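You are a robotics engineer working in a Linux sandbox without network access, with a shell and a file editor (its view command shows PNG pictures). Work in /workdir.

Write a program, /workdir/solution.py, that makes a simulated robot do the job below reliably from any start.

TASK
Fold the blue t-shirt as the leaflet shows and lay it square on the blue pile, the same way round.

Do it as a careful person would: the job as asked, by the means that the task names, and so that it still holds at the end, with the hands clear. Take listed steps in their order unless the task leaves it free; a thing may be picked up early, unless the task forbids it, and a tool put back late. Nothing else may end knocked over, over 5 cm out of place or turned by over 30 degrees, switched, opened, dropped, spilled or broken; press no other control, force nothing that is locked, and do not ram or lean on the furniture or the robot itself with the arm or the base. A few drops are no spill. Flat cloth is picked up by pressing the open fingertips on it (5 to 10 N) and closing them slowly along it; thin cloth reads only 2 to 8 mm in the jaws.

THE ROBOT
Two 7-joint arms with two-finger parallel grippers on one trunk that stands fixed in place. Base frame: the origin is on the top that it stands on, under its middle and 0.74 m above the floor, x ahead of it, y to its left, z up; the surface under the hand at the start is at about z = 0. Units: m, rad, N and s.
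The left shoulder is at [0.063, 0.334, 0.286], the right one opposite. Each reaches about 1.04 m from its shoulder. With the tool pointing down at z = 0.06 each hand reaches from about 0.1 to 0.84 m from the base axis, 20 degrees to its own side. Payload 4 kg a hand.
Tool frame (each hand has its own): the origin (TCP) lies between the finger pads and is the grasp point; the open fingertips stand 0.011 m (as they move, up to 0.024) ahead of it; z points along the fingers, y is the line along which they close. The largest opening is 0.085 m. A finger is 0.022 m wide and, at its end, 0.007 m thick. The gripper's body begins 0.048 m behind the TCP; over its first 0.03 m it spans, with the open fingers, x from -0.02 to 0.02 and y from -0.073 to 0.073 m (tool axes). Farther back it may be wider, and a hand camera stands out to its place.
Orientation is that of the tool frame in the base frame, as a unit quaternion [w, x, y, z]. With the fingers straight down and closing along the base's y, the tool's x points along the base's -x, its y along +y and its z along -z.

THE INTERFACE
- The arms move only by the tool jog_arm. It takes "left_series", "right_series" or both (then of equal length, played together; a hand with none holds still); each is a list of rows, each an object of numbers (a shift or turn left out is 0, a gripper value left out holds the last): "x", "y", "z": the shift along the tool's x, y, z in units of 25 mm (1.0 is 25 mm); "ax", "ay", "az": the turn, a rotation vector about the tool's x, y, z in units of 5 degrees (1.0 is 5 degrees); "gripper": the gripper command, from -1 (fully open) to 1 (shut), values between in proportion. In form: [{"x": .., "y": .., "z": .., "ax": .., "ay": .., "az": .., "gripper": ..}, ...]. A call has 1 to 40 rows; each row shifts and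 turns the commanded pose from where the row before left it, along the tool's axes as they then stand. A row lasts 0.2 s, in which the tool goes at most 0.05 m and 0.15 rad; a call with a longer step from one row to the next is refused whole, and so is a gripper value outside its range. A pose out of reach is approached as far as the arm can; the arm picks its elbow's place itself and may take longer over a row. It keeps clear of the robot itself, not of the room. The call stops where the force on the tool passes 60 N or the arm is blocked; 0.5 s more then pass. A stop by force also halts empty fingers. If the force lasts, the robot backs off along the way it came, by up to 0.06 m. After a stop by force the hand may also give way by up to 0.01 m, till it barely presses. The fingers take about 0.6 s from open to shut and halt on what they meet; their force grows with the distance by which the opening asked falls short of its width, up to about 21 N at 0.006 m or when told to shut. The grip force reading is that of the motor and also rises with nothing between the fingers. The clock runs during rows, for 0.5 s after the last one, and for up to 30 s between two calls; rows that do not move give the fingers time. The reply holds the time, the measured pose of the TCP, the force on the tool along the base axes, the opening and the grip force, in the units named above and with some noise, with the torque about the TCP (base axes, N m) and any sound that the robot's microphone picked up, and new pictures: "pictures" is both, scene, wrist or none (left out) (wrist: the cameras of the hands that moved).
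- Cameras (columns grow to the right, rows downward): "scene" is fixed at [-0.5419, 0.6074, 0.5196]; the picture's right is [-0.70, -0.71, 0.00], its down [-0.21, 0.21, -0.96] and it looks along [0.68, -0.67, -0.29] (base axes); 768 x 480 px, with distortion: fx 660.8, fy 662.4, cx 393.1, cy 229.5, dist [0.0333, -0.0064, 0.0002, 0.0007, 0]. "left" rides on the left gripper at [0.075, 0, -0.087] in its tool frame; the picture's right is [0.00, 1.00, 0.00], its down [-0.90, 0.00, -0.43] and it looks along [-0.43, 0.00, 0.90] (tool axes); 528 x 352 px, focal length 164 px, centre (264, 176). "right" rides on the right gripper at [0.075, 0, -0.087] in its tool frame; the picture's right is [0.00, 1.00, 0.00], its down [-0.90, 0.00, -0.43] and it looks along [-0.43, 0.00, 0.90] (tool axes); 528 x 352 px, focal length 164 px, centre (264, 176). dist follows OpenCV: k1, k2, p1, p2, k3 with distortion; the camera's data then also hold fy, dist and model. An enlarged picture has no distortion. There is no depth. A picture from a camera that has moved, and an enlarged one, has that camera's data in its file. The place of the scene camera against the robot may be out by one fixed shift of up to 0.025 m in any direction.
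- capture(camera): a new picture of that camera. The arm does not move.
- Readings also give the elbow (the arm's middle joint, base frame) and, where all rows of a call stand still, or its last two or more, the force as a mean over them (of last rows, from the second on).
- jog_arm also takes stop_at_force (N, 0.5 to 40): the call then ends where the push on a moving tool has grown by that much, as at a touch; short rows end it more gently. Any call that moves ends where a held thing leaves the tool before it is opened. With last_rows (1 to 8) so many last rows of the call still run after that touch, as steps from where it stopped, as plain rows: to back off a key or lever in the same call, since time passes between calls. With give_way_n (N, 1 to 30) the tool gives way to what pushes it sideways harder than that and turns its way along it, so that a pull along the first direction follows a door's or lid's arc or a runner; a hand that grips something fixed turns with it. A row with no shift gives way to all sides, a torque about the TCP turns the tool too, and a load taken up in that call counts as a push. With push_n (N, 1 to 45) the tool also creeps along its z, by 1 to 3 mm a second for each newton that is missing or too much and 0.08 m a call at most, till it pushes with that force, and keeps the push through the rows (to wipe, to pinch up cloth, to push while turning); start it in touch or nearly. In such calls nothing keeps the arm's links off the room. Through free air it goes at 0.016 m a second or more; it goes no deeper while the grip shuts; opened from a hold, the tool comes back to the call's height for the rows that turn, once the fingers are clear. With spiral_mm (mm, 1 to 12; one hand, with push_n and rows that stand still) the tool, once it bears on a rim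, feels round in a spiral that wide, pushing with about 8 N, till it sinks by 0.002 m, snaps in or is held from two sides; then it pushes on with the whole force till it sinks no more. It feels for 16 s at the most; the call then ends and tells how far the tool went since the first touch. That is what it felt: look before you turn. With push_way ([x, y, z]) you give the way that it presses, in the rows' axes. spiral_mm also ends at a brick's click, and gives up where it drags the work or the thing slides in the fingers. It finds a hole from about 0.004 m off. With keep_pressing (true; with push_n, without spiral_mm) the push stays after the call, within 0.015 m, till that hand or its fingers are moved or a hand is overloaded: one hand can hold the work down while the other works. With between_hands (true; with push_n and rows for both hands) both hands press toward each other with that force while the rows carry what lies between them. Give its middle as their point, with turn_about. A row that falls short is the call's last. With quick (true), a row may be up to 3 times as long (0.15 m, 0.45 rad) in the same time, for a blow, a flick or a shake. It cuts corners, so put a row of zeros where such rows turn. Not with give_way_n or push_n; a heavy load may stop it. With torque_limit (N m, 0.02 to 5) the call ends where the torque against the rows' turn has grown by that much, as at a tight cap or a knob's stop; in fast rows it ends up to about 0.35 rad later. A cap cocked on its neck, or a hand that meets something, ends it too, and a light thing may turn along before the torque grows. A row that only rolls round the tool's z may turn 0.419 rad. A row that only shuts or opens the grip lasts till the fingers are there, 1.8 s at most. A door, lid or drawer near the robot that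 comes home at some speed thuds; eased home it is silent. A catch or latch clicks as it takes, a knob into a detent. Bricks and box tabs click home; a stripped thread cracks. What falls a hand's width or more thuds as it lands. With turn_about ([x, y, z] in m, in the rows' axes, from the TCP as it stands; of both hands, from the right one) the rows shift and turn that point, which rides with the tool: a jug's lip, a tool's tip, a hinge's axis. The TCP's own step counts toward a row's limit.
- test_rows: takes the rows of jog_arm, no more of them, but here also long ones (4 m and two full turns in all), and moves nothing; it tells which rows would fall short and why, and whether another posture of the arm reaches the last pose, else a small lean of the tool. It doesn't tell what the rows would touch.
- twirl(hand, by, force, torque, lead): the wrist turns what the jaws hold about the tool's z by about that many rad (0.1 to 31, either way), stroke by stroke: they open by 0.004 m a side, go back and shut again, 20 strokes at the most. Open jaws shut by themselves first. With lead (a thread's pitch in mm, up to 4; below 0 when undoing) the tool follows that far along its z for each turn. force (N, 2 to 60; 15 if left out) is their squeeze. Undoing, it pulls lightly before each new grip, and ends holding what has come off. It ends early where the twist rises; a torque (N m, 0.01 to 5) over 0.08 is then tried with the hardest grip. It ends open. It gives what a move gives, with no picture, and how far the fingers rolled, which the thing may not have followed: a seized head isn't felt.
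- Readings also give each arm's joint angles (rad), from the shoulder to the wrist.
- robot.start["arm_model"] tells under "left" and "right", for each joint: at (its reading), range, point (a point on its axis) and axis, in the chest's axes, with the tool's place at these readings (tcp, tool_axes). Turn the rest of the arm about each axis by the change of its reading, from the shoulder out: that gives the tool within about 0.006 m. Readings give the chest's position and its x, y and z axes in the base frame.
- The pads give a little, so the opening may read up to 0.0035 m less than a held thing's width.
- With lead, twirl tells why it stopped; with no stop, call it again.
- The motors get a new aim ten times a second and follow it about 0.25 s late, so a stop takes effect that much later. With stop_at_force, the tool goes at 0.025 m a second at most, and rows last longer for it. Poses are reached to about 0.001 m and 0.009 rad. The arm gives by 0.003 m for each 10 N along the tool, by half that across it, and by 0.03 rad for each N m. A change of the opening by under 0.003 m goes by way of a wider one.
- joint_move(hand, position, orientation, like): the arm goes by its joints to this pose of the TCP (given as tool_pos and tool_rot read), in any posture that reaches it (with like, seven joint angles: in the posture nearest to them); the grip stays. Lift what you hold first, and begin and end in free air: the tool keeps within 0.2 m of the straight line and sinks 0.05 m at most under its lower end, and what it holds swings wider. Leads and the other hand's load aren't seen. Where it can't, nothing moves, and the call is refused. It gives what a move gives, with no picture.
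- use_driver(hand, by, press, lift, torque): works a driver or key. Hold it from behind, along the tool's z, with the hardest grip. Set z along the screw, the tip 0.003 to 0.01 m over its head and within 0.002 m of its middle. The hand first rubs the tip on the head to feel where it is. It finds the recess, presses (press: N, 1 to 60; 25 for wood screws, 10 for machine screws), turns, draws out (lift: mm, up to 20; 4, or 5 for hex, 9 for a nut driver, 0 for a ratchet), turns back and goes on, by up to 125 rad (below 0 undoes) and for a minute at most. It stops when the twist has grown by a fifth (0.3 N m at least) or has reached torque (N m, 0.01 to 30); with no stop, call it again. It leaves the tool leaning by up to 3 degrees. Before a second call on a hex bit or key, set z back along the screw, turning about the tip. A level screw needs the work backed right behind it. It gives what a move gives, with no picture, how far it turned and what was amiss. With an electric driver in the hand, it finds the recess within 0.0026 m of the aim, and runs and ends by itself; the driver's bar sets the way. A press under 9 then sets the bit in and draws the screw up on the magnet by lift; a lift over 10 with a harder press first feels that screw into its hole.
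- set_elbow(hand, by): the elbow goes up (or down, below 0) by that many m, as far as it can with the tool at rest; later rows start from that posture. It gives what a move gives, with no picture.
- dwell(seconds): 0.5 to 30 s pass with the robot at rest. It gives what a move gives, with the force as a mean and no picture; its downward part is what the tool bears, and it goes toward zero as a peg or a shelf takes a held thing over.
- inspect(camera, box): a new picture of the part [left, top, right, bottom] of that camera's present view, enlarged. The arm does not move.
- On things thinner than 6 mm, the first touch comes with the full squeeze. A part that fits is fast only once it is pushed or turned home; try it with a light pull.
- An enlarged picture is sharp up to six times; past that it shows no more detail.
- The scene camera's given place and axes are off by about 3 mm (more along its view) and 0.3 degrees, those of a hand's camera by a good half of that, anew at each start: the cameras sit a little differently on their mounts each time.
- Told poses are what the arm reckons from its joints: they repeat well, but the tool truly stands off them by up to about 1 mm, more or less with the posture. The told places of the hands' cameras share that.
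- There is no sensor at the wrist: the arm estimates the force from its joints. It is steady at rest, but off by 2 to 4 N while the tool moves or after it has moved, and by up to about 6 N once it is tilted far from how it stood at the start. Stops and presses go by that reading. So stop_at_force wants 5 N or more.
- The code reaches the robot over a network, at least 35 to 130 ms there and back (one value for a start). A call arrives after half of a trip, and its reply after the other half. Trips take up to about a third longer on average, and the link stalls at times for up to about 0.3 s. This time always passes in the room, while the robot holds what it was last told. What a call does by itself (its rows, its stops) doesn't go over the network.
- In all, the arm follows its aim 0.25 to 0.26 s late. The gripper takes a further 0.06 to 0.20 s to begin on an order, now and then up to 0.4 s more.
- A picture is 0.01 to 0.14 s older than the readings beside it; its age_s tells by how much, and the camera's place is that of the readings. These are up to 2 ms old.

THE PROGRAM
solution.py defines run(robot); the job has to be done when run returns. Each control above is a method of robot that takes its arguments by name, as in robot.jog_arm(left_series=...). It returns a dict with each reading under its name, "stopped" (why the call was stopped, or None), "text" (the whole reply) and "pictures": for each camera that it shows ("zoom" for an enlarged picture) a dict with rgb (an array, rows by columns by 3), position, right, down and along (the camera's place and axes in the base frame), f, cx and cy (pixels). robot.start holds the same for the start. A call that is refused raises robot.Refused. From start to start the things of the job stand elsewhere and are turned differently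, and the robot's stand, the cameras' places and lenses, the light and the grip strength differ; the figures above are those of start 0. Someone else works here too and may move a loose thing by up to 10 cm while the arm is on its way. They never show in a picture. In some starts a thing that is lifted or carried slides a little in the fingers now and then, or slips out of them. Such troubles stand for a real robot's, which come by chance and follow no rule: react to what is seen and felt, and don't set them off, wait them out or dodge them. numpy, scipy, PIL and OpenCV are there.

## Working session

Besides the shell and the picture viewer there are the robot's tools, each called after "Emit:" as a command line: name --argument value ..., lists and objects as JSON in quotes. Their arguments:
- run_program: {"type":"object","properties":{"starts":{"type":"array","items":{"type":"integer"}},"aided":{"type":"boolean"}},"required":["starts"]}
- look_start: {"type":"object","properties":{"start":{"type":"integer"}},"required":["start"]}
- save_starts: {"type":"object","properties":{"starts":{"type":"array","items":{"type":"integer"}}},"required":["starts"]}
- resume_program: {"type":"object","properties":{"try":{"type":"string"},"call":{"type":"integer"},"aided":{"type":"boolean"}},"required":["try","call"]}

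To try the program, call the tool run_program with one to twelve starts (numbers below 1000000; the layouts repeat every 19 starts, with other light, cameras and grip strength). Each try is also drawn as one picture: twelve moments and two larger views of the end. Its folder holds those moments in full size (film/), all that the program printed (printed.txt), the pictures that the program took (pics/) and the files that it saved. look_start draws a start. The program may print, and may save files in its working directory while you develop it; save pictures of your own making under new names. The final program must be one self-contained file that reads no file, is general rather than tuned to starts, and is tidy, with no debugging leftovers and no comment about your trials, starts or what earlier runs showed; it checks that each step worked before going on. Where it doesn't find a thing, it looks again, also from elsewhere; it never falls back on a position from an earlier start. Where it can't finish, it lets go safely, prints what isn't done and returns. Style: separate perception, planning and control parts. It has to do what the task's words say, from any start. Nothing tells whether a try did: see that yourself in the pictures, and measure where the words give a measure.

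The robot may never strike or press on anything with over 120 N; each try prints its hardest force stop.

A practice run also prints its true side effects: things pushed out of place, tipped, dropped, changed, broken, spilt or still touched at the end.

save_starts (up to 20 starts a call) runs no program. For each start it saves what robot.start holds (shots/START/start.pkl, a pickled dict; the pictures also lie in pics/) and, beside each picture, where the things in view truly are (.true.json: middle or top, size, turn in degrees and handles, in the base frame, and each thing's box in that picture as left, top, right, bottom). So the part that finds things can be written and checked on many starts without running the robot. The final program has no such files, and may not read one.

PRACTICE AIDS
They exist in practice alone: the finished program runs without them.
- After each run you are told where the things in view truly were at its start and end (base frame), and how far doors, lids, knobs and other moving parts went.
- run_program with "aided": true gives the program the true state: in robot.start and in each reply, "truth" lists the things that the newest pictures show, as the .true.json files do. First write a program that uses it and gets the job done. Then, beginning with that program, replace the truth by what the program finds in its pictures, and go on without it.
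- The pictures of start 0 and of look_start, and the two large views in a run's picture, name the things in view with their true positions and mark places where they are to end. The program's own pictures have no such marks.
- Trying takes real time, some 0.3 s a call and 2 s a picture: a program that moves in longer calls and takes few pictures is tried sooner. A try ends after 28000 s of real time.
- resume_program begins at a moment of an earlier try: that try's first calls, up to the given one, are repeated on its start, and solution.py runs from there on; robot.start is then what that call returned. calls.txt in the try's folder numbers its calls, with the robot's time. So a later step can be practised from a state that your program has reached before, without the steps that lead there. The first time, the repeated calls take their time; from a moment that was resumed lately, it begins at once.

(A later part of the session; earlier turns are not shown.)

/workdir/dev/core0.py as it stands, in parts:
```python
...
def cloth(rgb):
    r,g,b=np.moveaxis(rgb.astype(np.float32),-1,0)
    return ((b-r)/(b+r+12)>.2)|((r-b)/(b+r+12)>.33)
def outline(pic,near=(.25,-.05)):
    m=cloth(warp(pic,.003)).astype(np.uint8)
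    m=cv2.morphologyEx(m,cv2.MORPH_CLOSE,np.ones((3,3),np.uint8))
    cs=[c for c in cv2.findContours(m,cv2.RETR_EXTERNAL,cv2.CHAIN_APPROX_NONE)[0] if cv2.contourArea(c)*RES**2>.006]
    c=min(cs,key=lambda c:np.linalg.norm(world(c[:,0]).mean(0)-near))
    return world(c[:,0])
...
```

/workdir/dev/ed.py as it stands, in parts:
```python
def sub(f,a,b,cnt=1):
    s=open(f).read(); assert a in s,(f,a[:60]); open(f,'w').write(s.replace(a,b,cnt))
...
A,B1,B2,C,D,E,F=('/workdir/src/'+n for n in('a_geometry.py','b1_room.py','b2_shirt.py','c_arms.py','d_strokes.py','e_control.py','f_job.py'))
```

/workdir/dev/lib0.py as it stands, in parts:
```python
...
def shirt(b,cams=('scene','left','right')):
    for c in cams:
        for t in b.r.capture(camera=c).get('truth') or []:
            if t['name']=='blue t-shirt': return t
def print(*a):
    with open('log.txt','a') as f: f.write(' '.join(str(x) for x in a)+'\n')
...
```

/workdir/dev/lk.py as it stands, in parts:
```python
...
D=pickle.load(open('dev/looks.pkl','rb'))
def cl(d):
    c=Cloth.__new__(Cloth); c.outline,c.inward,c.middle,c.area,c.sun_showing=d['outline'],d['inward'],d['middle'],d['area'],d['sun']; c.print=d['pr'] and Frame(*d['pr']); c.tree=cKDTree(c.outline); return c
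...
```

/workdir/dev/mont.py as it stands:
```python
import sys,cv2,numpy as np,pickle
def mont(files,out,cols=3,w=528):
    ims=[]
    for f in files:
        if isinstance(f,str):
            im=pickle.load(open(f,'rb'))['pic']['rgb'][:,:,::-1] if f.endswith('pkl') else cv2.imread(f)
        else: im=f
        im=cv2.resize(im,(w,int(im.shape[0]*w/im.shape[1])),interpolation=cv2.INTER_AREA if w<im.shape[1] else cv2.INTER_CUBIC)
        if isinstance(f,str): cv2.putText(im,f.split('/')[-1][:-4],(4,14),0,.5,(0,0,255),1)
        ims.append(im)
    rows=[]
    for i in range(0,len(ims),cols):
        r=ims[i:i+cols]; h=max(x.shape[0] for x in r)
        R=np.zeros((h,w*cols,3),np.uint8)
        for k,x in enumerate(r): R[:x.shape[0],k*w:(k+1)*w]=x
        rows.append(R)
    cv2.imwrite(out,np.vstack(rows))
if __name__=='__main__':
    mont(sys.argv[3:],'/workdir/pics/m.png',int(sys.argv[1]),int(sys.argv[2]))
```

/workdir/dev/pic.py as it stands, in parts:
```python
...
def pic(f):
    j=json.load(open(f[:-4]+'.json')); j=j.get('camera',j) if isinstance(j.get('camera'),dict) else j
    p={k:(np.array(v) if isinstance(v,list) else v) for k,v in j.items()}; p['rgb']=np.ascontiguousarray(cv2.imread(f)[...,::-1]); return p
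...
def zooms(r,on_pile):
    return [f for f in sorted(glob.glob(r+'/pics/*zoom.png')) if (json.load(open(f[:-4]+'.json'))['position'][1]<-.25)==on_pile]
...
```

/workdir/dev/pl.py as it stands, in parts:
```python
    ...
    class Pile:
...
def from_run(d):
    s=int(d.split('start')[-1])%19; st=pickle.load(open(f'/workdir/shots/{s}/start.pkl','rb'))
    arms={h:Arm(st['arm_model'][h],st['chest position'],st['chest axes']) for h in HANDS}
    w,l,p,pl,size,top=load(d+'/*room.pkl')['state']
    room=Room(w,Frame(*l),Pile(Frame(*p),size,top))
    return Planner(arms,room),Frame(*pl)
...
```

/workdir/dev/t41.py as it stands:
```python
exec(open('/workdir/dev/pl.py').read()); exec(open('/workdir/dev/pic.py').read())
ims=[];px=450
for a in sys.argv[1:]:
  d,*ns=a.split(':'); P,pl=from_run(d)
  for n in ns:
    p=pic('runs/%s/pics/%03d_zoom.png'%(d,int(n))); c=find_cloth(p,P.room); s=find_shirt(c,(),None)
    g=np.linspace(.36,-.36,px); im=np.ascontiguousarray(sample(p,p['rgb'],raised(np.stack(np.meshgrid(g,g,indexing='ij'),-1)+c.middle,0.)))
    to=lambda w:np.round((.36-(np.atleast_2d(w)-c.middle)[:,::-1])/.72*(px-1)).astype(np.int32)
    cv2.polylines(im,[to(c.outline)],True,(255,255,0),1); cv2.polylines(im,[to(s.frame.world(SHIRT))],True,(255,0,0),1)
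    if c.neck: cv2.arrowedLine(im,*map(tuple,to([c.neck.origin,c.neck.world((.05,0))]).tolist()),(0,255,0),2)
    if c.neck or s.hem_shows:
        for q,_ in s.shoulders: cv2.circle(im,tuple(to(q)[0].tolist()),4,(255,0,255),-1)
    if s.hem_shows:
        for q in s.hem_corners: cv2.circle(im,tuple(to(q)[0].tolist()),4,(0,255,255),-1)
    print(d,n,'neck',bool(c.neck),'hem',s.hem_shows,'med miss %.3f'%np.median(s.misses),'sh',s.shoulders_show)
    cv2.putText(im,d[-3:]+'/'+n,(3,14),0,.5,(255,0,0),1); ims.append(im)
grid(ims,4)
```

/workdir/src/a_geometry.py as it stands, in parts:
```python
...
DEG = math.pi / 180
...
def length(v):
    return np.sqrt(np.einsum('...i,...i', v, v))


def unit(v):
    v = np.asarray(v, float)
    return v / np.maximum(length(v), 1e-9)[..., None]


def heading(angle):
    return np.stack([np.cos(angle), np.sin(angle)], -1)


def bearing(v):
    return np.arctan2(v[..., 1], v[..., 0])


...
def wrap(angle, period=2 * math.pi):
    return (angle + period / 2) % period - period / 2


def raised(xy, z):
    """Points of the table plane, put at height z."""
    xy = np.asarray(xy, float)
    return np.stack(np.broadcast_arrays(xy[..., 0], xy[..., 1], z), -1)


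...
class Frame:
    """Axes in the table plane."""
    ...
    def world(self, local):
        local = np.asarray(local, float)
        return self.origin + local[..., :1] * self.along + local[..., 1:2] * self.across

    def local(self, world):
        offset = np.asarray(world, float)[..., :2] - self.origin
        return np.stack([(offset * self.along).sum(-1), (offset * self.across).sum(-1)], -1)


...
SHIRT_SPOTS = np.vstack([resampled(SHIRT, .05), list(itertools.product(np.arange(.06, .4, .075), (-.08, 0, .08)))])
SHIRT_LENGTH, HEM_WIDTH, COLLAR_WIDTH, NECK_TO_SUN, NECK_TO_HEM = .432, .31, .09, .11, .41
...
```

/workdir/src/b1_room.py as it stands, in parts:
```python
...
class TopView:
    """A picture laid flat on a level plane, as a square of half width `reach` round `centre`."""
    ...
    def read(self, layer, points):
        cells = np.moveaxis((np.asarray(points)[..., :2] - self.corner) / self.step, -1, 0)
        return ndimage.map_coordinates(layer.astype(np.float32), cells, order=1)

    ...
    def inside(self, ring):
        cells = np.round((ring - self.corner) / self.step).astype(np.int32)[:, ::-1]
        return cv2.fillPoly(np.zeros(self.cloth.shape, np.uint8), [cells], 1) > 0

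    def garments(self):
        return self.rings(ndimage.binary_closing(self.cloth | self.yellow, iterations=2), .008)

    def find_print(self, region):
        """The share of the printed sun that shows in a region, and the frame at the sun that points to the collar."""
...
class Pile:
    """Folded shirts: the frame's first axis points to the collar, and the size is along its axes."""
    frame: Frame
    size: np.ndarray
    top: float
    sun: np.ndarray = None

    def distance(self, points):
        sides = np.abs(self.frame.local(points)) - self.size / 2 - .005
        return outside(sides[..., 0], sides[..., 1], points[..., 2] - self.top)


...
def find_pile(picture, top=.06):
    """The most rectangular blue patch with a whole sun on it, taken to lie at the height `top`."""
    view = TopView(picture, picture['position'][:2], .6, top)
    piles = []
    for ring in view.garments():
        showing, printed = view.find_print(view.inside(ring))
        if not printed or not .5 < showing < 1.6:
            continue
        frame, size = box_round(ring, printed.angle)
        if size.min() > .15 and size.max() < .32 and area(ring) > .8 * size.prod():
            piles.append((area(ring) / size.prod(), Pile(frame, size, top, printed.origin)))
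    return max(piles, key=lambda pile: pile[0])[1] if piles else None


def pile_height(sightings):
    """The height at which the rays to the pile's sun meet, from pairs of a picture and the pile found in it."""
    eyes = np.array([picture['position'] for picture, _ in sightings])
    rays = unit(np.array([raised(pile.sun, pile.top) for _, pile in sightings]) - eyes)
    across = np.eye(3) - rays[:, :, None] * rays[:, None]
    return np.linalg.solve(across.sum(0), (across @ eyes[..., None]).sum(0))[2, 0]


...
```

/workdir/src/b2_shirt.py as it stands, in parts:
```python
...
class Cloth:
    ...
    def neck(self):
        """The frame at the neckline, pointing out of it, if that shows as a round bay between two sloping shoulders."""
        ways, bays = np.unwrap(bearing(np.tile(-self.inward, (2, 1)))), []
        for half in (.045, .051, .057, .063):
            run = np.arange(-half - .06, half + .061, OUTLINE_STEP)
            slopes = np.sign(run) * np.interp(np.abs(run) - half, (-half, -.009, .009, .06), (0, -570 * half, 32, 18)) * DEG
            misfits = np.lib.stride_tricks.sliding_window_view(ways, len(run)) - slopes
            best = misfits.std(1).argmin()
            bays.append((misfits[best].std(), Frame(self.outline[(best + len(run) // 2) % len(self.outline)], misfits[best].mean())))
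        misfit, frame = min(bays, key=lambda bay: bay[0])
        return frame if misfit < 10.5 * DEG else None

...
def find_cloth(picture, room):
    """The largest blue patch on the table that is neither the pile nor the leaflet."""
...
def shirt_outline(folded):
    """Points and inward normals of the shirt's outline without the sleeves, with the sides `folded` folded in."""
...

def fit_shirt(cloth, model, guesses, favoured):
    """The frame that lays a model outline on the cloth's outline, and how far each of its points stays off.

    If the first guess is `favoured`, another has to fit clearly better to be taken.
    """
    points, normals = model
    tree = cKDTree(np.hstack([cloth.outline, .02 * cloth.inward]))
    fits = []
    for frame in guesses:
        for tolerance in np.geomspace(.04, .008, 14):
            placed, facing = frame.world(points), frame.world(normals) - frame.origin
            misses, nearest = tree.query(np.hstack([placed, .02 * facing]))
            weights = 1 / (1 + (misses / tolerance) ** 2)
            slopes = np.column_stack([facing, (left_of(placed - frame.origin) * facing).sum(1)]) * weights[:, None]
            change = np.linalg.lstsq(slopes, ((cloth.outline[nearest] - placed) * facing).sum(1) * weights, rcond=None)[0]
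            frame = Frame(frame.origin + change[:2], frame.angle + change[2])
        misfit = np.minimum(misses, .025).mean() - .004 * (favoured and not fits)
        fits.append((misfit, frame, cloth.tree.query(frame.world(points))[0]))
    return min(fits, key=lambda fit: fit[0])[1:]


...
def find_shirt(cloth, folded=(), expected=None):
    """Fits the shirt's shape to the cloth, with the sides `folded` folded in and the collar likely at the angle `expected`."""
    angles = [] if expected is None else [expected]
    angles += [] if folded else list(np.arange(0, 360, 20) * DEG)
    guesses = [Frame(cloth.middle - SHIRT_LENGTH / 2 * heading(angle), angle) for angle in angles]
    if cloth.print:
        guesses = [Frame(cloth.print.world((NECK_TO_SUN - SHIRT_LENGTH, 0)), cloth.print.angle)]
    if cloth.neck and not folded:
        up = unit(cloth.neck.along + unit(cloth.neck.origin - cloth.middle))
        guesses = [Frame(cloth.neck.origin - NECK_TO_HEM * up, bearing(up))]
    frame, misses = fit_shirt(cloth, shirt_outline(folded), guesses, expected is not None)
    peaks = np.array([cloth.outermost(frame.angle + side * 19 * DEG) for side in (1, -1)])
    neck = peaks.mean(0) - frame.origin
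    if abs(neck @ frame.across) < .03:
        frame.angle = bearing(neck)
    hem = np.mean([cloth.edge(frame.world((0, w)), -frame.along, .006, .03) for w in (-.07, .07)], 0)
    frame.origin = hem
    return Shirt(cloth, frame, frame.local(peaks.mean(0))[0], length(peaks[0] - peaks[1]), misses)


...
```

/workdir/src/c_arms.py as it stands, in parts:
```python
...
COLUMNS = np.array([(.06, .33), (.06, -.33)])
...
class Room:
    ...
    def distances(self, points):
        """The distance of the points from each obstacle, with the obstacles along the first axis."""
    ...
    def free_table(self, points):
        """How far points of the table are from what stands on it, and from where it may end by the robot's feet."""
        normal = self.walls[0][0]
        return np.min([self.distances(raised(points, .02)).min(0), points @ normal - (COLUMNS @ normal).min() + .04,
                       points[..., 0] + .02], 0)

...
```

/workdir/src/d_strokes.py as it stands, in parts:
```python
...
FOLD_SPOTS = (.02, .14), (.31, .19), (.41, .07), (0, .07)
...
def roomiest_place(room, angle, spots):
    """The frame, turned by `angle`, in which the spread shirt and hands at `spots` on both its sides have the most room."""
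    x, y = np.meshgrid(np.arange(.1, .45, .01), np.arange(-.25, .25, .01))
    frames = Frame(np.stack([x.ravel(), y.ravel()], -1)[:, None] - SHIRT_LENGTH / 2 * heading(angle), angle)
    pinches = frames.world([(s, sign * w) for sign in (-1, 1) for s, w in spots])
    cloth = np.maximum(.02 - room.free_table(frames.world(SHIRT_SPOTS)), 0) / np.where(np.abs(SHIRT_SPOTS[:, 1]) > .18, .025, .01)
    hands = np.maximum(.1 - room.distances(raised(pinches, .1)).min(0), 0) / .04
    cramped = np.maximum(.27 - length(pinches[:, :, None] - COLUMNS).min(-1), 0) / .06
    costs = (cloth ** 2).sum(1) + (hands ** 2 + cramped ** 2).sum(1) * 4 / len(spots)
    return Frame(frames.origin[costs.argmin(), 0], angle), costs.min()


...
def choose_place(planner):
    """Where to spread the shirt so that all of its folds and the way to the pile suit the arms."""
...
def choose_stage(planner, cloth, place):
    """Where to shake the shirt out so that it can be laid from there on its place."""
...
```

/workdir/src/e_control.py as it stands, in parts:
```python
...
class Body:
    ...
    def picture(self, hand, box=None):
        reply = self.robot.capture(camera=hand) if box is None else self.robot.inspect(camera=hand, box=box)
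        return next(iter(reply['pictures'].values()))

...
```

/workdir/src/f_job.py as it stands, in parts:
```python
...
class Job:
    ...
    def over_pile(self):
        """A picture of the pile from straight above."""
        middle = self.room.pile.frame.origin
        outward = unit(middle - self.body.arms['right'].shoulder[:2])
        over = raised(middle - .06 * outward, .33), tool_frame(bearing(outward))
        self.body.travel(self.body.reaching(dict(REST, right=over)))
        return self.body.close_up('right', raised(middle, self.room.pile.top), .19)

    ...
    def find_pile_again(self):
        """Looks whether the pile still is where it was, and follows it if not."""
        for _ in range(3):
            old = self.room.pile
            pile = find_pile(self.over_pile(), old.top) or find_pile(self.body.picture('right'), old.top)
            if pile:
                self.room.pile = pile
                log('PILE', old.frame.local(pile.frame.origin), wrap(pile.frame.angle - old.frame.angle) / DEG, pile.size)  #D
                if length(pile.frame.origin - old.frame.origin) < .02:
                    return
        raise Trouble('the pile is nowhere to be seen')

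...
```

View /workdir/pics/m.png

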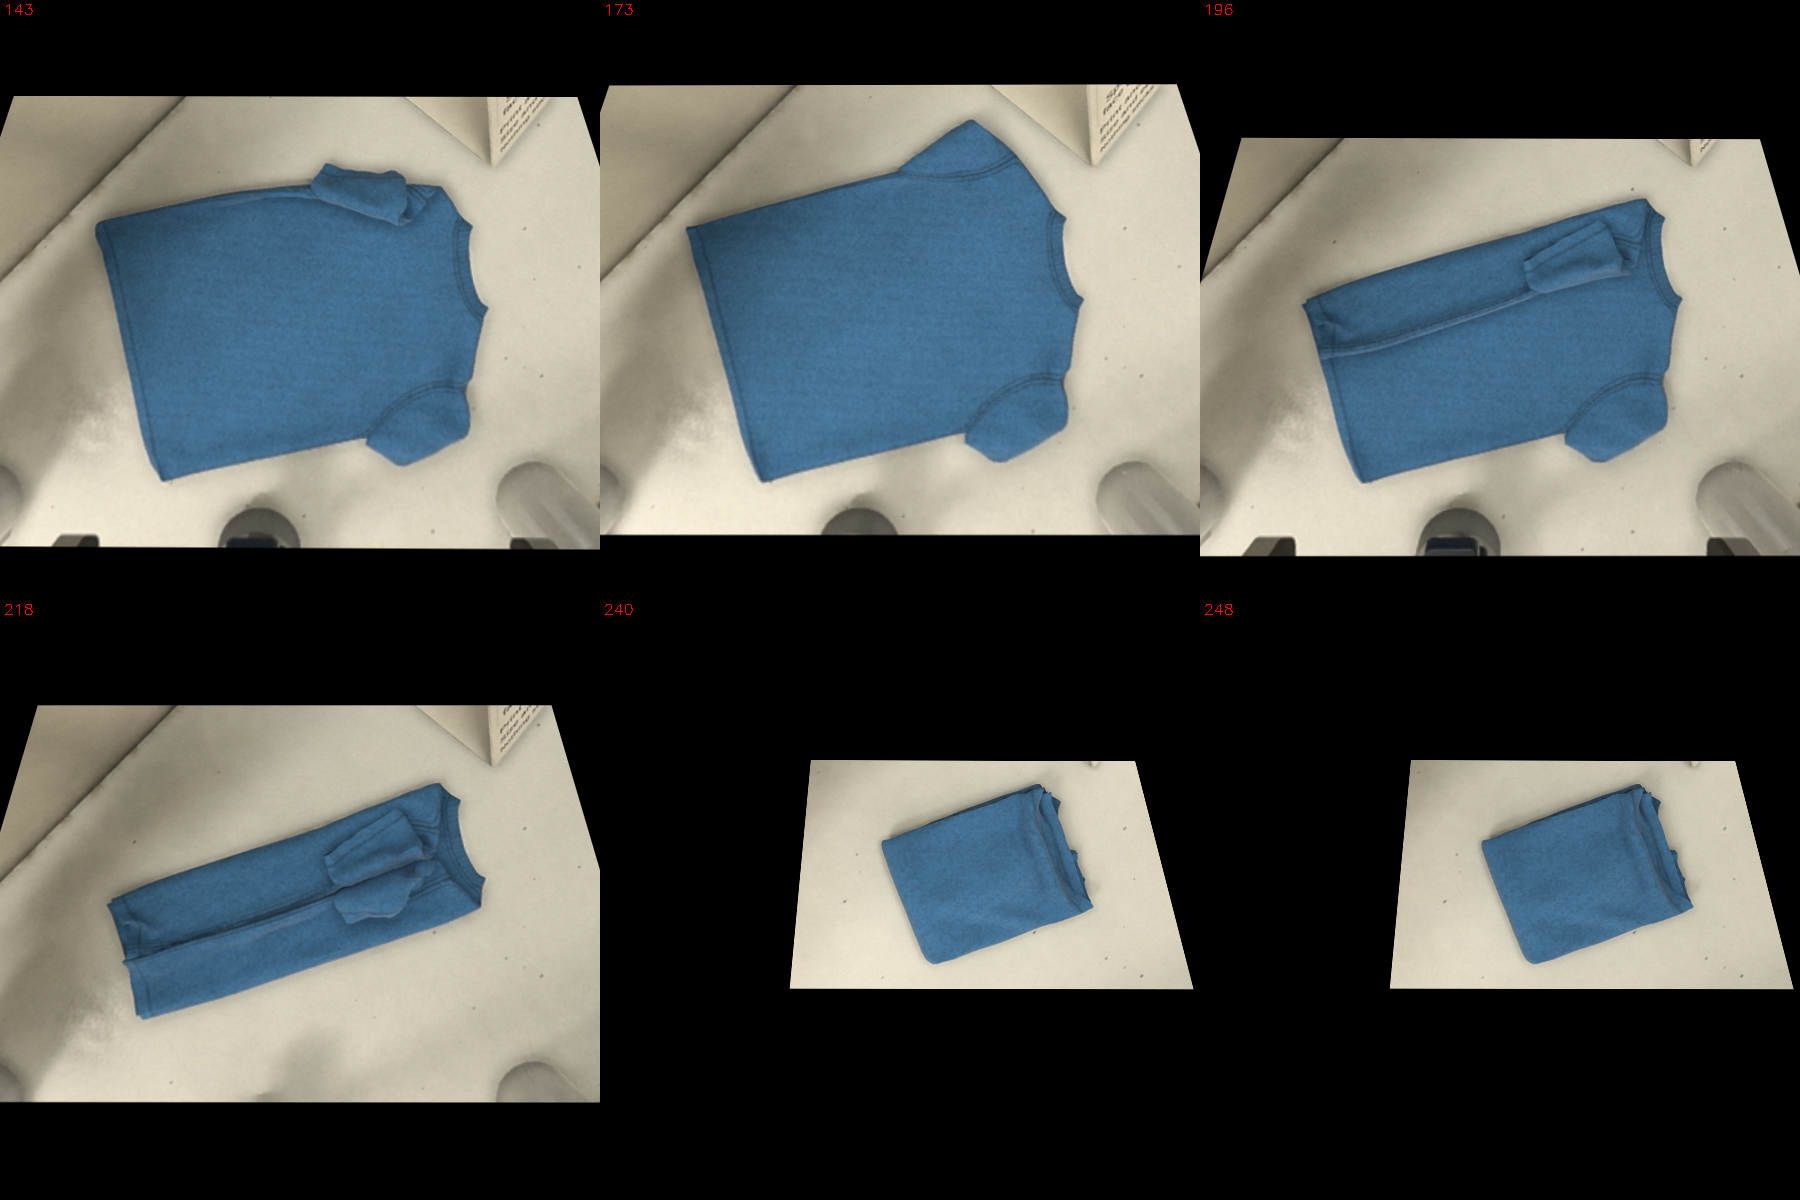

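```bash
cd /workdir && cat > dev/t42.py <<'E'
exec(open('/workdir/dev/lk.py').read())
print(len(D), D[0].keys())
def fits(cloth,guesses):
    out=[]
    for g in guesses:
        f,m=fit_shirt(cloth,M,[g],False)
        placed,facing=f.world(M[0]),f.world(M[1])-f.origin
        mis=cKDTree(np.hstack([cloth.outline,.02*cloth.inward])).query(np.hstack([placed,.02*facing]))[0]
        out.append((np.minimum(mis,.025).mean(),f))
    return out
M=shirt_outline(())
items=[(d['name'],cl(d),d) for d in D]
for r in sorted(glob.glob('runs/040*')):
    P,pl=from_run(r[5:])
    for f in zooms(r,False):
        c=find_cloth(pic(f),P.room)
        if c and c.area>.085: items.append((r[-3:]+'/'+f[-12:-9],c,None))
n=0
for name,c,d in items:
    if not c.neck: continue
    n+=1
    up=unit(c.neck.along+unit(c.neck.origin-c.middle))
    a=fits(c,[Frame(c.neck.origin-NECK_TO_HEM*up,bearing(up))])[0]
    if a[0]<.011: continue
    b=min(fits(c,[Frame(c.middle-SHIRT_LENGTH/2*heading(t),t) for t in np.arange(0,360,20)*DEG]),key=lambda x:x[0])
    if abs(wrap(a[1].angle-b[1].angle))>25*DEG:
        print(name,'neckfit %.1f other %.1f diff %.1f'%(a[0]*1e3,b[0]*1e3,(a[0]-b[0])*1e3), 'true neck off %.0f'%(1e3*length(np.array(d['t']['neck'][:2])-c.neck.origin)) if d and d['t'] else '')
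print(n)
E
time python dev/t42.py
```

```text
297 dict_keys(['name', 'outline', 'inward', 'middle', 'area', 'sun', 'pr', 't', 'im', 'next'])
030_67/6 neckfit 16.7 other 15.2 diff 1.6 true neck off 5
032_81/22 neckfit 16.9 other 14.1 diff 2.8 true neck off 82
032_85/10 neckfit 20.2 other 14.9 diff 5.3 true neck off 6
032_85/14 neckfit 20.1 other 14.5 diff 5.6 true neck off 4
032_85/18 neckfit 20.1 other 14.0 diff 6.1 true neck off 3
032_85/22 neckfit 20.1 other 13.8 diff 6.3 true neck off 3
032_85/26 neckfit 19.4 other 13.5 diff 5.9 true neck off 4
032_85/30 neckfit 19.7 other 15.0 diff 4.8 true neck off 3
032_86/6 neckfit 20.3 other 17.2 diff 3.1 true neck off 7
036_105/6 neckfit 18.8 other 14.9 diff 3.9 true neck off 10
036_105/10 neckfit 20.1 other 15.7 diff 4.4 true neck off 5
036_105/14 neckfit 19.2 other 14.4 diff 4.8 true neck off 7
037_124/6 neckfit 21.0 other 15.5 diff 5.5 true neck off 2
037_124/10 neckfit 17.2 other 13.5 diff 3.7 true neck off 5
038_236/275 neckfit 11.5 other 10.9 diff 0.6 
038_238/049 neckfit 18.5 other 14.8 diff 3.8 
038_238/077 neckfit 13.7 other 13.3 diff 0.4 
038_238/132 neckfit 17.6 other 14.2 diff 3.4 
038_238/157 neckfit 17.9 other 15.8 diff 2.1 
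038_238/183 neckfit 17.6 other 14.1 diff 3.4 
038_238/208 neckfit 20.0 other 14.4 diff 5.6 
038_238/231 neckfit 20.6 other 17.0 diff 3.6 
038_238/257 neckfit 19.9 other 16.9 diff 3.0 
038_238/283 neckfit 21.0 other 14.8 diff 6.3 
038_238/287 neckfit 21.0 other 14.7 diff 6.3 
038_238/309 neckfit 21.5 other 16.7 diff 4.7 
276/062 neckfit 18.2 other 14.3 diff 4.0 
283/136 neckfit 18.7 other 4.5 diff 14.2 
295/061 neckfit 18.6 other 14.5 diff 4.2 
295/087 neckfit 18.8 other 14.7 diff 4.1 
181
real	0m9.213s
user	0m8.408s
sys	0m1.239s
```

```bash
cd /workdir && cat dev/ed.py; cat > /tmp/e1.py <<'EOF'
exec(open('/workdir/dev/ed.py').read())
sub(B2,'''def fit_shirt(cloth, model, guesses, favoured):
    """The frame that lays a model outline on the cloth's outline, and how far each of its points stays off.

    If the first guess is `favoured`, another has to fit clearly better to be taken.
    """''','''def fit_shirt(cloth, model, guesses):
    """The frame that lays a model outline on the cloth's outline, and how far each of its points stays off.

    A guess is a frame to begin from and the credit that it has: by so much another has to fit better to be taken.
    """''')
sub(B2,"    for frame in guesses:\n","    for frame, credit in guesses:\n")
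sub(B2,'''        misfit = np.minimum(misses, .025).mean() - .004 * (favoured and not fits)
        fits.append((misfit, frame, cloth.tree.query(frame.world(points))[0]))
''','''        fits.append((np.minimum(misses, .025).mean() - credit, frame, cloth.tree.query(frame.world(points))[0]))
''')
sub(B2,'''    angles = [] if expected is None else [expected]
    angles += [] if folded else list(np.arange(0, 360, 20) * DEG)
    guesses = [Frame(cloth.middle - SHIRT_LENGTH / 2 * heading(angle), angle) for angle in angles]
    if cloth.print:
        guesses = [Frame(cloth.print.world((NECK_TO_SUN - SHIRT_LENGTH, 0)), cloth.print.angle)]
''','''    angles = [] if expected is None else [(expected, .004)]
    angles += [] if folded else [(angle * DEG, 0.) for angle in range(0, 360, 20)]
    guesses = [(Frame(cloth.middle - SHIRT_LENGTH / 2 * heading(angle), angle), credit) for angle, credit in angles]
    if cloth.print:
        guesses = [(Frame(cloth.print.world((NECK_TO_SUN - SHIRT_LENGTH, 0)), cloth.print.angle), 0.)]
''')
sub(B2,'''        guesses = [Frame(cloth.neck.origin - NECK_TO_HEM * up, bearing(up))]
    frame, misses = fit_shirt(cloth, shirt_outline(folded), guesses, expected is not None)''','''        guesses.append((Frame(cloth.neck.origin - NECK_TO_HEM * up, bearing(up)), .0115))
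    frame, misses = fit_shirt(cloth, shirt_outline(folded), guesses)''')
sub(B2,'''            bays.append((misfits[best].std(), Frame(self.outline[(best + len(run) // 2) % len(self.outline)], misfits[best].mean())))
''','''            middle = self.outline[(best + len(run) // 2) % len(self.outline)]
            bays.append((misfits[best].std(), Frame(middle, misfits[best].mean())))
''')
sub(B1,"    sun: np.ndarray = None\n","    print: Frame = None\n")
sub(B1,"Pile(frame, size, top, printed.origin)","Pile(frame, size, top, printed)")
sub(B1,"raised(pile.sun, pile.top)","raised(pile.print.origin, pile.top)")
sub(B1,'''def pile_height(sightings):''','''def follow_print(picture, pile):
    """A known pile, placed by its print alone, for when cloth beside it runs into its outline."""
    view = TopView(picture, pile.frame.origin, .3, pile.top)
    for ring in view.garments():
        showing, printed = view.find_print(view.inside(ring))
        if printed and .7 < showing < 1.6:
            middle = printed.world(pile.print.local(pile.frame.origin))
            return Pile(Frame(middle, pile.frame.angle + wrap(printed.angle - pile.print.angle)), pile.size, pile.top, printed)
    return None


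def pile_height(sightings):''')
sub(F,'''            old = self.room.pile
            pile = find_pile(self.over_pile(), old.top) or find_pile(self.body.picture('right'), old.top)
''','''            old, picture = self.room.pile, self.over_pile()
            pile = find_pile(picture, old.top) or follow_print(picture, old) or find_pile(self.body.picture('right'), old.top)
''')
EOF
python /tmp/e1.py; grep -n "\.sun\b" src/*; cat > dev/t43.py <<'E'
exec(open('/workdir/dev/pl.py').read()); exec(open('/workdir/dev/pic.py').read())
for r in sorted(glob.glob('runs/040*')):
    z=zooms(r,True); a=find_pile(pic(z[0]),.0572); p=pic(z[1]); b=find_pile(p,.0572); c=follow_print(p,a)
    print(r[-3:],[None if x is None else ((a.frame.local(x.frame.origin)*1000).round(1),round(wrap(x.frame.angle-a.frame.angle)/DEG,1)) for x in (b,c)])
E
python dev/t43.py; python dev/t41.py 040_start283:136 040_start295:61:87
```

```text
def sub(f,a,b,cnt=1):
    s=open(f).read(); assert a in s,(f,a[:60]); open(f,'w').write(s.replace(a,b,cnt))
def cut(f,a,b,new):
    s=open(f).read(); i=s.index(a); j=s.index(b,i) if b else len(s); open(f,'w').write(s[:i]+new+s[j:])
A,B1,B2,C,D,E,F=('/workdir/src/'+n for n in('a_geometry.py','b1_room.py','b2_shirt.py','c_arms.py','d_strokes.py','e_control.py','f_job.py'))
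267 [(array([-4.3, -1.1]), np.float64(3.2)), (array([-4.3, -0.7]), np.float64(3.2))]
269 [(array([-0.3, -0.2]), np.float64(-0.0)), (array([ 0.1, -0.2]), np.float64(-0.2))]
271 [(array([-0. ,  0.6]), np.float64(-0.0)), (array([0.1, 0.3]), np.float64(0.0))]
273 [(array([-0.2, -0.5]), np.float64(0.4)), (array([ 0.1, -0.3]), np.float64(-0.1))]
275 [None, (array([ 0.1, -0.1]), np.float64(0.1))]
276 [(array([-0.4, -0.1]), np.float64(-0.3)), (array([-0.2, -0.4]), np.float64(0.1))]
277 [(array([-0.3,  0.2]), np.float64(-0.3)), (array([-0.1, -0.1]), np.float64(-0.2))]
281 [(array([-0. ,  0.2]), np.float64(0.0)), (array([0. , 0.4]), np.float64(0.1))]
283 [(array([ 0.3, -0.1]), np.float64(-0.2)), (array([ 0. , -0.1]), np.float64(-0.2))]
284 [(array([ 0.4, -0.6]), np.float64(0.0)), (array([ 0.3, -0.2]), np.float64(0.0))]
295 [(array([-0.6, -0.2]), np.float64(-0.0)), (array([-0.1, -0. ]), np.float64(0.1))]
296 [(array([-0.2,  0.7]), np.float64(-0.6)), (array([0.1, 0.2]), np.float64(0.0))]
040_start283 136 neck True hem True med miss 0.004 sh True
040_start295 61 neck True hem False med miss 0.034 sh True
040_start295 87 neck True hem False med miss 0.041 sh True
```

```bash
cd /workdir && cat > dev/t44.py <<'E'
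exec(open('/workdir/dev/pl.py').read()); exec(open('/workdir/dev/pic.py').read())
def rp(room, angle, spots,w):
    x, y = np.meshgrid(np.arange(.1, .45, .01), np.arange(-.25, .25, .01))
    frames = Frame(np.stack([x.ravel(), y.ravel()], -1)[:, None] - SHIRT_LENGTH / 2 * heading(angle), angle)
    pinches = frames.world([(s, sign * w) for sign in (-1, 1) for s, w in spots])
    cloth = np.maximum(.02 - room.free_table(frames.world(SHIRT_SPOTS)), 0) / np.where(np.abs(SHIRT_SPOTS[:, 1]) > .18, .025, .01)
    hands = np.maximum(.1 - room.distances(raised(pinches, .1)).min(0), 0) / .04
    cramped = np.maximum(.27 - length(pinches[:, :, None] - COLUMNS).min(-1), 0) / .06
    d=room.pile.distance(raised(frames.world([(SHIRT_LENGTH-abs(v)/3,v) for v in np.linspace(-.14,.14,7)]),0.)).min(1)
    costs = (cloth ** 2).sum(1) + (hands ** 2 + cramped ** 2).sum(1) * 4 / len(spots)+w*(np.maximum(.1-d,0)/.01)**2
    k=costs.argmin()
    return '%.0f d%.0f c%.0f'%(costs[k],d[k]*1000,(cloth[k]**2).sum())
for d in '040_start267 037_start119 030_start63 030_start65 040_start275 032_start89 031_start53 032_start73 040_start283'.split():
    P,pl=from_run(d); print(d,int(d.split('start')[1])%19,'chosen',round(pl.angle/DEG)%360)
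    for w in (0,.5,1.5):
        print('   ',w,' | '.join('%d: '%(round(a/DEG)%360)+rp(P.room,a,FOLD_SPOTS,w) for a in P.room.pile.frame.angle+np.arange(140,321,10)*DEG if 235<round(a/DEG)%360<308))
E
time python dev/t44.py
```

```text
040_start267 1 chosen 253
    0 243: 13 d53 c1 | 253: 11 d31 c0 | 263: 13 d47 c2 | 273: 15 d78 c2 | 283: 13 d122 c0 | 293: 11 d118 c0 | 303: 14 d112 c0
    0.5 243: 20 d75 c3 | 253: 17 d76 c1 | 263: 17 d83 c2 | 273: 16 d100 c1 | 283: 13 d122 c0 | 293: 11 d118 c0 | 303: 14 d112 c0
    1.5 243: 21 d92 c3 | 253: 20 d90 c3 | 263: 17 d97 c2 | 273: 16 d100 c1 | 283: 13 d122 c0 | 293: 11 d118 c0 | 303: 14 d112 c0
037_start119 5 chosen 277
    0 237: 11 d35 c0 | 247: 11 d49 c0 | 257: 11 d53 c0 | 267: 10 d68 c0 | 277: 9 d73 c0 | 287: 8 d85 c0 | 297: 7 d82 c0 | 307: 9 d107 c0
    0.5 237: 15 d84 c0 | 247: 15 d84 c2 | 257: 14 d89 c1 | 267: 12 d90 c0 | 277: 10 d96 c0 | 287: 8 d99 c0 | 297: 8 d94 c0 | 307: 9 d107 c0
    1.5 237: 16 d98 c1 | 247: 17 d91 c2 | 257: 15 d96 c1 | 267: 13 d93 c0 | 277: 10 d99 c0 | 287: 8 d99 c0 | 297: 8 d101 c0 | 307: 9 d107 c0
030_start63 6 chosen 283
    0 243: 7 d23 c0 | 253: 8 d57 c0 | 263: 8 d81 c0 | 273: 7 d77 c0 | 283: 6 d56 c0 | 293: 5 d93 c0 | 303: 5 d98 c0
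    0.5 243: 13 d82 c0 | 253: 10 d84 c0 | 263: 9 d91 c0 | 273: 8 d89 c0 | 283: 7 d98 c0 | 293: 6 d103 c0 | 303: 5 d98 c0
    1.5 243: 14 d94 c1 | 253: 10 d94 c0 | 263: 9 d101 c0 | 273: 8 d99 c0 | 283: 7 d98 c0 | 293: 6 d103 c0 | 303: 5 d100 c0
030_start65 8 chosen 298
    0 238: 30 d300 c9 | 248: 23 d234 c7 | 258: 18 d201 c3 | 268: 16 d196 c2 | 278: 25 d168 c9 | 288: 19 d32 c4 | 298: 11 d44 c1
    0.5 238: 30 d300 c9 | 248: 23 d234 c7 | 258: 18 d201 c3 | 268: 16 d196 c2 | 278: 25 d168 c9 | 288: 35 d303 c10 | 298: 21 d64 c2
    1.5 238: 30 d300 c9 | 248: 23 d234 c7 | 258: 18 d201 c3 | 268: 16 d196 c2 | 278: 25 d168 c9 | 288: 35 d303 c10 | 298: 26 d78 c3
040_start275 9 chosen 302
    0 242: 27 d241 c8 | 252: 17 d202 c3 | 262: 17 d187 c1 | 272: 21 d159 c4 | 282: 32 d221 c15 | 292: 17 d23 c4 | 302: 13 d20 c2
    0.5 242: 27 d241 c8 | 252: 17 d202 c3 | 262: 17 d187 c1 | 272: 21 d159 c4 | 282: 32 d221 c15 | 292: 27 d304 c3 | 302: 28 d69 c6
    1.5 242: 27 d241 c8 | 252: 17 d202 c3 | 262: 17 d187 c1 | 272: 21 d159 c4 | 282: 32 d221 c15 | 292: 27 d304 c3 | 302: 29 d313 c3
032_start89 13 chosen 258
    0 238: 8 d99 c0 | 248: 7 d71 c0 | 258: 7 d42 c0 | 268: 9 d73 c0 | 278: 11 d120 c0 | 288: 9 d142 c0 | 298: 7 d131 c0
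    0.5 238: 8 d99 c0 | 248: 8 d94 c0 | 258: 8 d92 c0 | 268: 10 d95 c1 | 278: 11 d120 c0 | 288: 9 d142 c0 | 298: 7 d131 c0
    1.5 238: 8 d99 c0 | 248: 8 d97 c0 | 258: 8 d98 c0 | 268: 10 d100 c0 | 278: 11 d120 c0 | 288: 9 d142 c0 | 298: 7 d131 c0
031_start53 15 chosen 243
    0 243: 6 d44 c0 | 253: 7 d59 c0 | 263: 8 d88 c0 | 273: 8 d106 c0 | 283: 7 d92 c0 | 293: 6 d110 c0 | 303: 6 d138 c0
    0.5 243: 10 d88 c0 | 253: 8 d92 c0 | 263: 8 d98 c0 | 273: 8 d106 c0 | 283: 7 d102 c0 | 293: 6 d110 c0 | 303: 6 d138 c0
    1.5 243: 11 d98 c0 | 253: 9 d101 c0 | 263: 8 d98 c0 | 273: 8 d106 c0 | 283: 7 d102 c0 | 293: 6 d110 c0 | 303: 6 d138 c0
032_start73 16 chosen 282
    0 242: 8 d41 c0 | 252: 8 d64 c0 | 262: 8 d76 c0 | 272: 7 d56 c0 | 282: 6 d69 c0 | 292: 5 d95 c0 | 302: 5 d94 c0
    0.5 242: 13 d86 c0 | 252: 11 d84 c0 | 262: 9 d92 c0 | 272: 9 d92 c0 | 282: 7 d90 c0 | 292: 5 d95 c0 | 302: 5 d107 c0
    1.5 242: 14 d94 c1 | 252: 11 d94 c0 | 262: 9 d98 c0 | 272: 9 d97 c0 | 282: 7 d98 c0 | 292: 6 d105 c0 | 302: 5 d107 c0
040_start283 17 chosen 287
    0 237: 9 d25 c0 | 247: 8 d20 c0 | 257: 10 d55 c0 | 267: 10 d81 c0 | 277: 9 d88 c0 | 287: 7 d84 c0 | 297: 7 d107 c0 | 307: 8 d116 c0
    0.5 237: 14 d89 c0 | 247: 14 d82 c1 | 257: 12 d90 c0 | 267: 10 d93 c0 | 277: 9 d102 c0 | 287: 7 d97 c0 | 297: 7 d107 c0 | 307: 8 d116 c0
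    1.5 237: 15 d97 c0 | 247: 15 d90 c2 | 257: 13 d95 c0 | 267: 11 d103 c0 | 277: 9 d102 c0 | 287: 8 d97 c0 | 297: 7 d107 c0 | 307: 8 d116 c0
real	0m4.509s
user	0m4.079s
sys	0m0.627s
```

```bash
cd /workdir && cat > /tmp/e2.py <<'EOF'
exec(open('/workdir/dev/ed.py').read())
sub(D,'''    """The frame, turned by `angle`, in which the spread shirt and hands at `spots` on both its sides have the most room."""
''','''    """The frame, turned by `angle`, in which the spread shirt and hands at `spots` on both its sides have the most room.

    The shirt touches down beyond where it ends up, so it needs more room toward the pile, which it must not brush.
    """
''')
sub(D,'''    cloth = np.maximum(.02 - room.free_table(frames.world(SHIRT_SPOTS)), 0) / np.where(np.abs(SHIRT_SPOTS[:, 1]) > .18, .025, .01)
''','''    shirt, sleeves = frames.world(SHIRT_SPOTS), np.abs(SHIRT_SPOTS[:, 1]) > .18
    cloth = np.maximum(.02 - room.free_table(shirt), 0) / np.where(sleeves, .025, .01)
    brushing = np.maximum(.095 - room.pile.distance(raised(shirt[:, ~sleeves], 0.)).min(1), 0) / .01
''')
sub(D,"    costs = (cloth ** 2).sum(1) + (hands","    costs = (cloth ** 2).sum(1) + brushing ** 2 + (hands")
EOF
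python /tmp/e2.py; cat > dev/t45.py <<'E'
exec(open('/workdir/dev/pl.py').read()); exec(open('/workdir/dev/pic.py').read())
for d in sys.argv[1:]:
    P,pl=from_run(d); L=[]; cur=[]
    def log(*a):
        if a[0]=='plan': cur.append(a[2].split('.')[0])
        if a[0]=='place': L.append((round(a[3]),a[1]%360,'/'.join(cur))); cur.clear()
    t=time.time(); n=choose_place(P); dist=lambda f:P.room.pile.distance(raised(f.world(SHIRT_SPOTS),0.)).min()
    old=[l.split() for l in open('runs/%s/log.txt'%d) if '] place ' in l][:10]
    print(d,int(d.split('start')[1])%19,'old',round(pl.angle/DEG)%360,'%.3f'%dist(pl),min(float(o[-1]) for o in old),'new',round(n.angle/DEG)%360,n.world((.216,0)),'%.3f'%dist(n),sorted(L)[:3],'%.0fs'%(time.time()-t),flush=True)
E
export OMP_NUM_THREADS=1 OPENBLAS_NUM_THREADS=1; (python dev/t45.py 040_start267 040_start271 030_start63 030_start65 040_start283 > /tmp/a.txt & python dev/t45.py 040_start275 032_start89 040_start281 032_start73 030_start59 > /tmp/b.txt; wait); cat /tmp/a.txt /tmp/b.txt
```

```text
040_start267 1 old 253 0.027 129.373 new 293 [0.24 0.  ] 0.117 [(141, 273, '51/5/38/5'), (141, 293, '21/6/19/5/45'), (144, 283, '44/9/40/5')] 17s
040_start271 5 old 277 0.073 63.03 new 287 [ 0.27 -0.02] 0.092 [(89, 287, '14/7/23/5/12'), (92, 267, '28/4/39'), (102, 277, '35/3/9/5/11')] 19s
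030_start63 6 old 283 0.057 50.938 new 283 [ 0.3  -0.04] 0.092 [(60, 283, '9/7/8/7/10'), (61, 293, '8/8/10/7/8'), (63, 273, '25/5/10')] 21s
030_start65 8 old 298 0.040 110.874 new 268 [ 0.22 -0.06] 0.198 [(144, 268, '22/5/30/10/39'), (147, 278, '71/5/21'), (181, 298, '6/1/32/48/35')] 21s
040_start283 17 old 287 0.086 60.907 new 287 [ 0.29 -0.03] 0.096 [(70, 257, '10/3/34'), (70, 287, '10/10/10/5/11'), (75, 277, '21/6/8/5/9')] 22s
040_start275 9 old 302 0.024 159.399 new 252 [ 0.23 -0.06] 0.197 [(175, 252, '9/9/41/11/53'), (237, 272, '54/7/27/9/73'), (256, 262, '25/5/71/10/84')] 18s
032_start89 13 old 258 0.051 56.651 new 248 [ 0.28 -0.06] 0.085 [(73, 248, '5/1/18/6/23'), (83, 268, '16/3/19/7/16'), (88, 218, '22/31')] 23s
040_start281 15 old 293 0.107 58.921 new 293 [ 0.31 -0.04] 0.107 [(59, 293, '11/8/8/7/5'), (60, 263, '10/3/20/6'), (61, 283, '9/8/8/7/8')] 20s
032_start73 16 old 282 0.068 47.744 new 282 [ 0.29 -0.03] 0.089 [(54, 222, '30/0'), (54, 282, '11/5/6/6/6'), (58, 292, '6/5/11/7/9')] 22s
030_start59 2 old 285 0.098 42.802 new 285 [ 0.31 -0.05] 0.098 [(45, 285, '7/3/8/7/5'), (49, 265, '7/3/16/5'), (53, 295, '8/3/9/7/6')] 27s
```

```bash
cd /workdir && for r in runs/03[2-9]_*; do n=${r##*start}; l=$((n%19)); if [ $l = 8 -o $l = 9 -o $l = 1 ]; then echo -n "$r L$l "; python dev/sum.py ${r#runs/} | cut -c1-420; echo; fi; done | grep -v '^$'; cat > dev/t46.py <<'E'
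exec(open('/workdir/dev/pl.py').read()); exec(open('/workdir/dev/pic.py').read())
for a in sys.argv[1:]:
    d,ang=a.split(':'); P,pl=from_run(d); L=[]; cur=[]
    pl=roomiest_place(P.room,float(ang)*DEG,FOLD_SPOTS)[0]
    def log(*a):
        if a[0]=='plan': cur.append(a[2].split('.')[0])
        if a[0]=='place': L.append((round(a[3]),a[1]%360,'/'.join(cur))); cur.clear()
    c=find_cloth(pic(zooms('runs/'+d,False)[0]),P.room)
    t=time.time(); n=choose_stage(P,c,pl); dist=lambda f:P.room.pile.distance(raised(f.world(SHIRT_SPOTS),0.)).min()
    old=[l.split() for l in open('runs/%s/log.txt'%d) if '] place ' in l][10:20]; o=min(old,key=lambda o:float(o[-1]))
    print(d,int(d.split('start')[1])%19,'old',*o[4:],'new',round(n.angle/DEG)%360,n.world((.216,0)),'%.3f'%dist(n),sorted(L)[:3],'%.0fs'%(time.time()-t),flush=True)
E
export OMP_NUM_THREADS=1 OPENBLAS_NUM_THREADS=1; (python dev/t46.py 040_start267:293 040_start271:287 032_start84:268 040_start283:287 > /tmp/a.txt & python dev/t46.py 040_start275:252 032_start89:248 040_start284:285 032_start73:282 > /tmp/b.txt; wait); cat /tmp/a.txt /tmp/b.txt
```

```text
runs/032_start84 L8 84: #2 a034 Sh(12,.04) #6 huR10.7 Sh(19,.11) #10 huR7.0 He(89,.34) <@78 slip> <TROU@83 the cloth has slipped from the fingers> #14 a044 Sh(16,.12) #18 huR13.4 He(25,.30) #22 hR8.7 Sh(7,.04) #26 hC7.8 He(19,.04) #30 hC1.6 He(23,.05) <CRAS@217 dev cap> END r5009
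runs/032_start85 L9 85: #2 a034 Sh(14,.05) <@26 slip> <TROU@32 the cloth has slipped from the fingers> #6 a030 Sh(24,.07) #10 a071 Sh(20,.06) #14 a076 Sh(25,.10) #18 a078 Sh(32,.07) REF REF REF REF REF #22 a079 Sh(38,.06) REP #26 a082 Sh(44,.06) #30 a082 Sh(58,.24) <CRAS@218 dev cap> END r5042
runs/036_start104 L9 104: #2 a034 Sh(43,.22) g34 #6 huR9.5 He(62,.39) g13 <MISS@50 a pinch has not caught the cloth> #9 He(62,.35) g24 #13 a081 Sh(43,.25) g22 REP <TROU@103 an arm cannot follow its way> #17 a041 Sh(128,.41) g50 <MISS@122 a pinch has not caught the cloth> #20 Sh(100,.36) g44 REP <TROU@154 an arm cannot follow its way> #24 a044 Sh(87,.17) g35 <CRAS@181 dev cap> END r5392
runs/036_start96 L1 96: #2 a034 Sh(25,.05) g43 #6 hR10.8 He(83,.14) g13 <@53 row 8: the arm would meet the other arm; short by 0.024 m an> <@54 slip> <TROU@59 the cloth has slipped from the fingers> #10 a034 Sh(46,.18) <MISS@75 the shirt has moved> #12 Sh(60,.48) <@93 row 2: the arm would meet the robot's body; short by 0.015 m> <MISS@93 a hand cannot get down to the cloth> #15 Sh(84,.59) <MISS@109 the shirt has moved> #17 Sh(113,.61) <
runs/037_start115 L1 115: #2 a034 Sh(21,.04) g33 #6 hC2.2 He(37,.35) g32 #10 hR5.5 So(13,.04) g32 #14 hC10.6 He(41,.06) g24 #18 hC0.5 F(33,.50) g22 #22 SI[99,87] F(8,.03) g23 #26 SI[129,-91] ST436[6,-2,-11,-19,-15] F(23,.10) g43 #30 PA[218,193]u74 Tu(4,.02) g87 #34 ON[-8,-8]3b[[1,11],[11,20]] DONE END r4778
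runs/037_start123 L9 123: #2 a034 Sh(21,.08) g43 #6 hR6.5 He(48,.03) g41 #10 hL0.3 F(16,.27) g22 #14 SI[392,103] F(8,.06) g24 #18 SI[144,-87] ST430[1,-1,-7,-11,-4] F(36,.24) g43 #22 PA[219,198]u104 Tu(10,.12) g76 #26 ON[-6,4]2b[[7,15],[10,11]] DONE END r3899
runs/038_start236 L8 
runs/039_start8 L8 8: GUESS59 END r37
040_start267 1 old 120 [0.21, 0.09] 127.245 new 260 [ 0.22 -0.04] 0.091 [(158, 260, '61/37'), (158, 280, '56/40'), (240, 140, '18/181')] 22s
040_start271 5 old 40 [0.31, -0.05] 66.26 new 300 [0.26 0.01] 0.125 [(91, 300, '34/34'), (109, 340, '67'), (130, 320, '47/44')] 21s
032_start84 8 old 260 [0.21, -0.04] 90.773 new 320 [ 0.24 -0.21] 0.086 [(101, 320, '23/44'), (120, 280, '27/39'), (356, 120, '22/299')] 20s
040_start283 17 old 340 [0.3, -0.08] 60.947 new 300 [0.27 0.  ] 0.131 [(66, 300, '23/23'), (69, 160, '42'), (79, 220, '46')] 18s
040_start275 9 old 300 [0.26, -0.24] 61.753 new 320 [ 0.24 -0.2 ] 0.087 [(121, 320, '24/54'), (183, 280, '40/81'), (272, 240, '68/153')] 21s
032_start89 13 old 140 [0.21, -0.16] 67.746 new 340 [ 0.27 -0.06] 0.096 [(79, 340, '31/30'), (117, 300, '83'), (152, 0, '38/67')] 18s
040_start284 18 old 300 [0.26, -0.25] 46.199 new 300 [0.27 0.  ] 0.266 [(66, 300, '22/24'), (67, 320, '23/20'), (76, 340, '39/18')] 19s
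032_start73 16 old 160 [0.26, -0.07] 76.682 new 340 [ 0.31 -0.07] 0.029 [(32, 340, '13/8'), (39, 140, '24'), (44, 320, '15/11')] 17s
```

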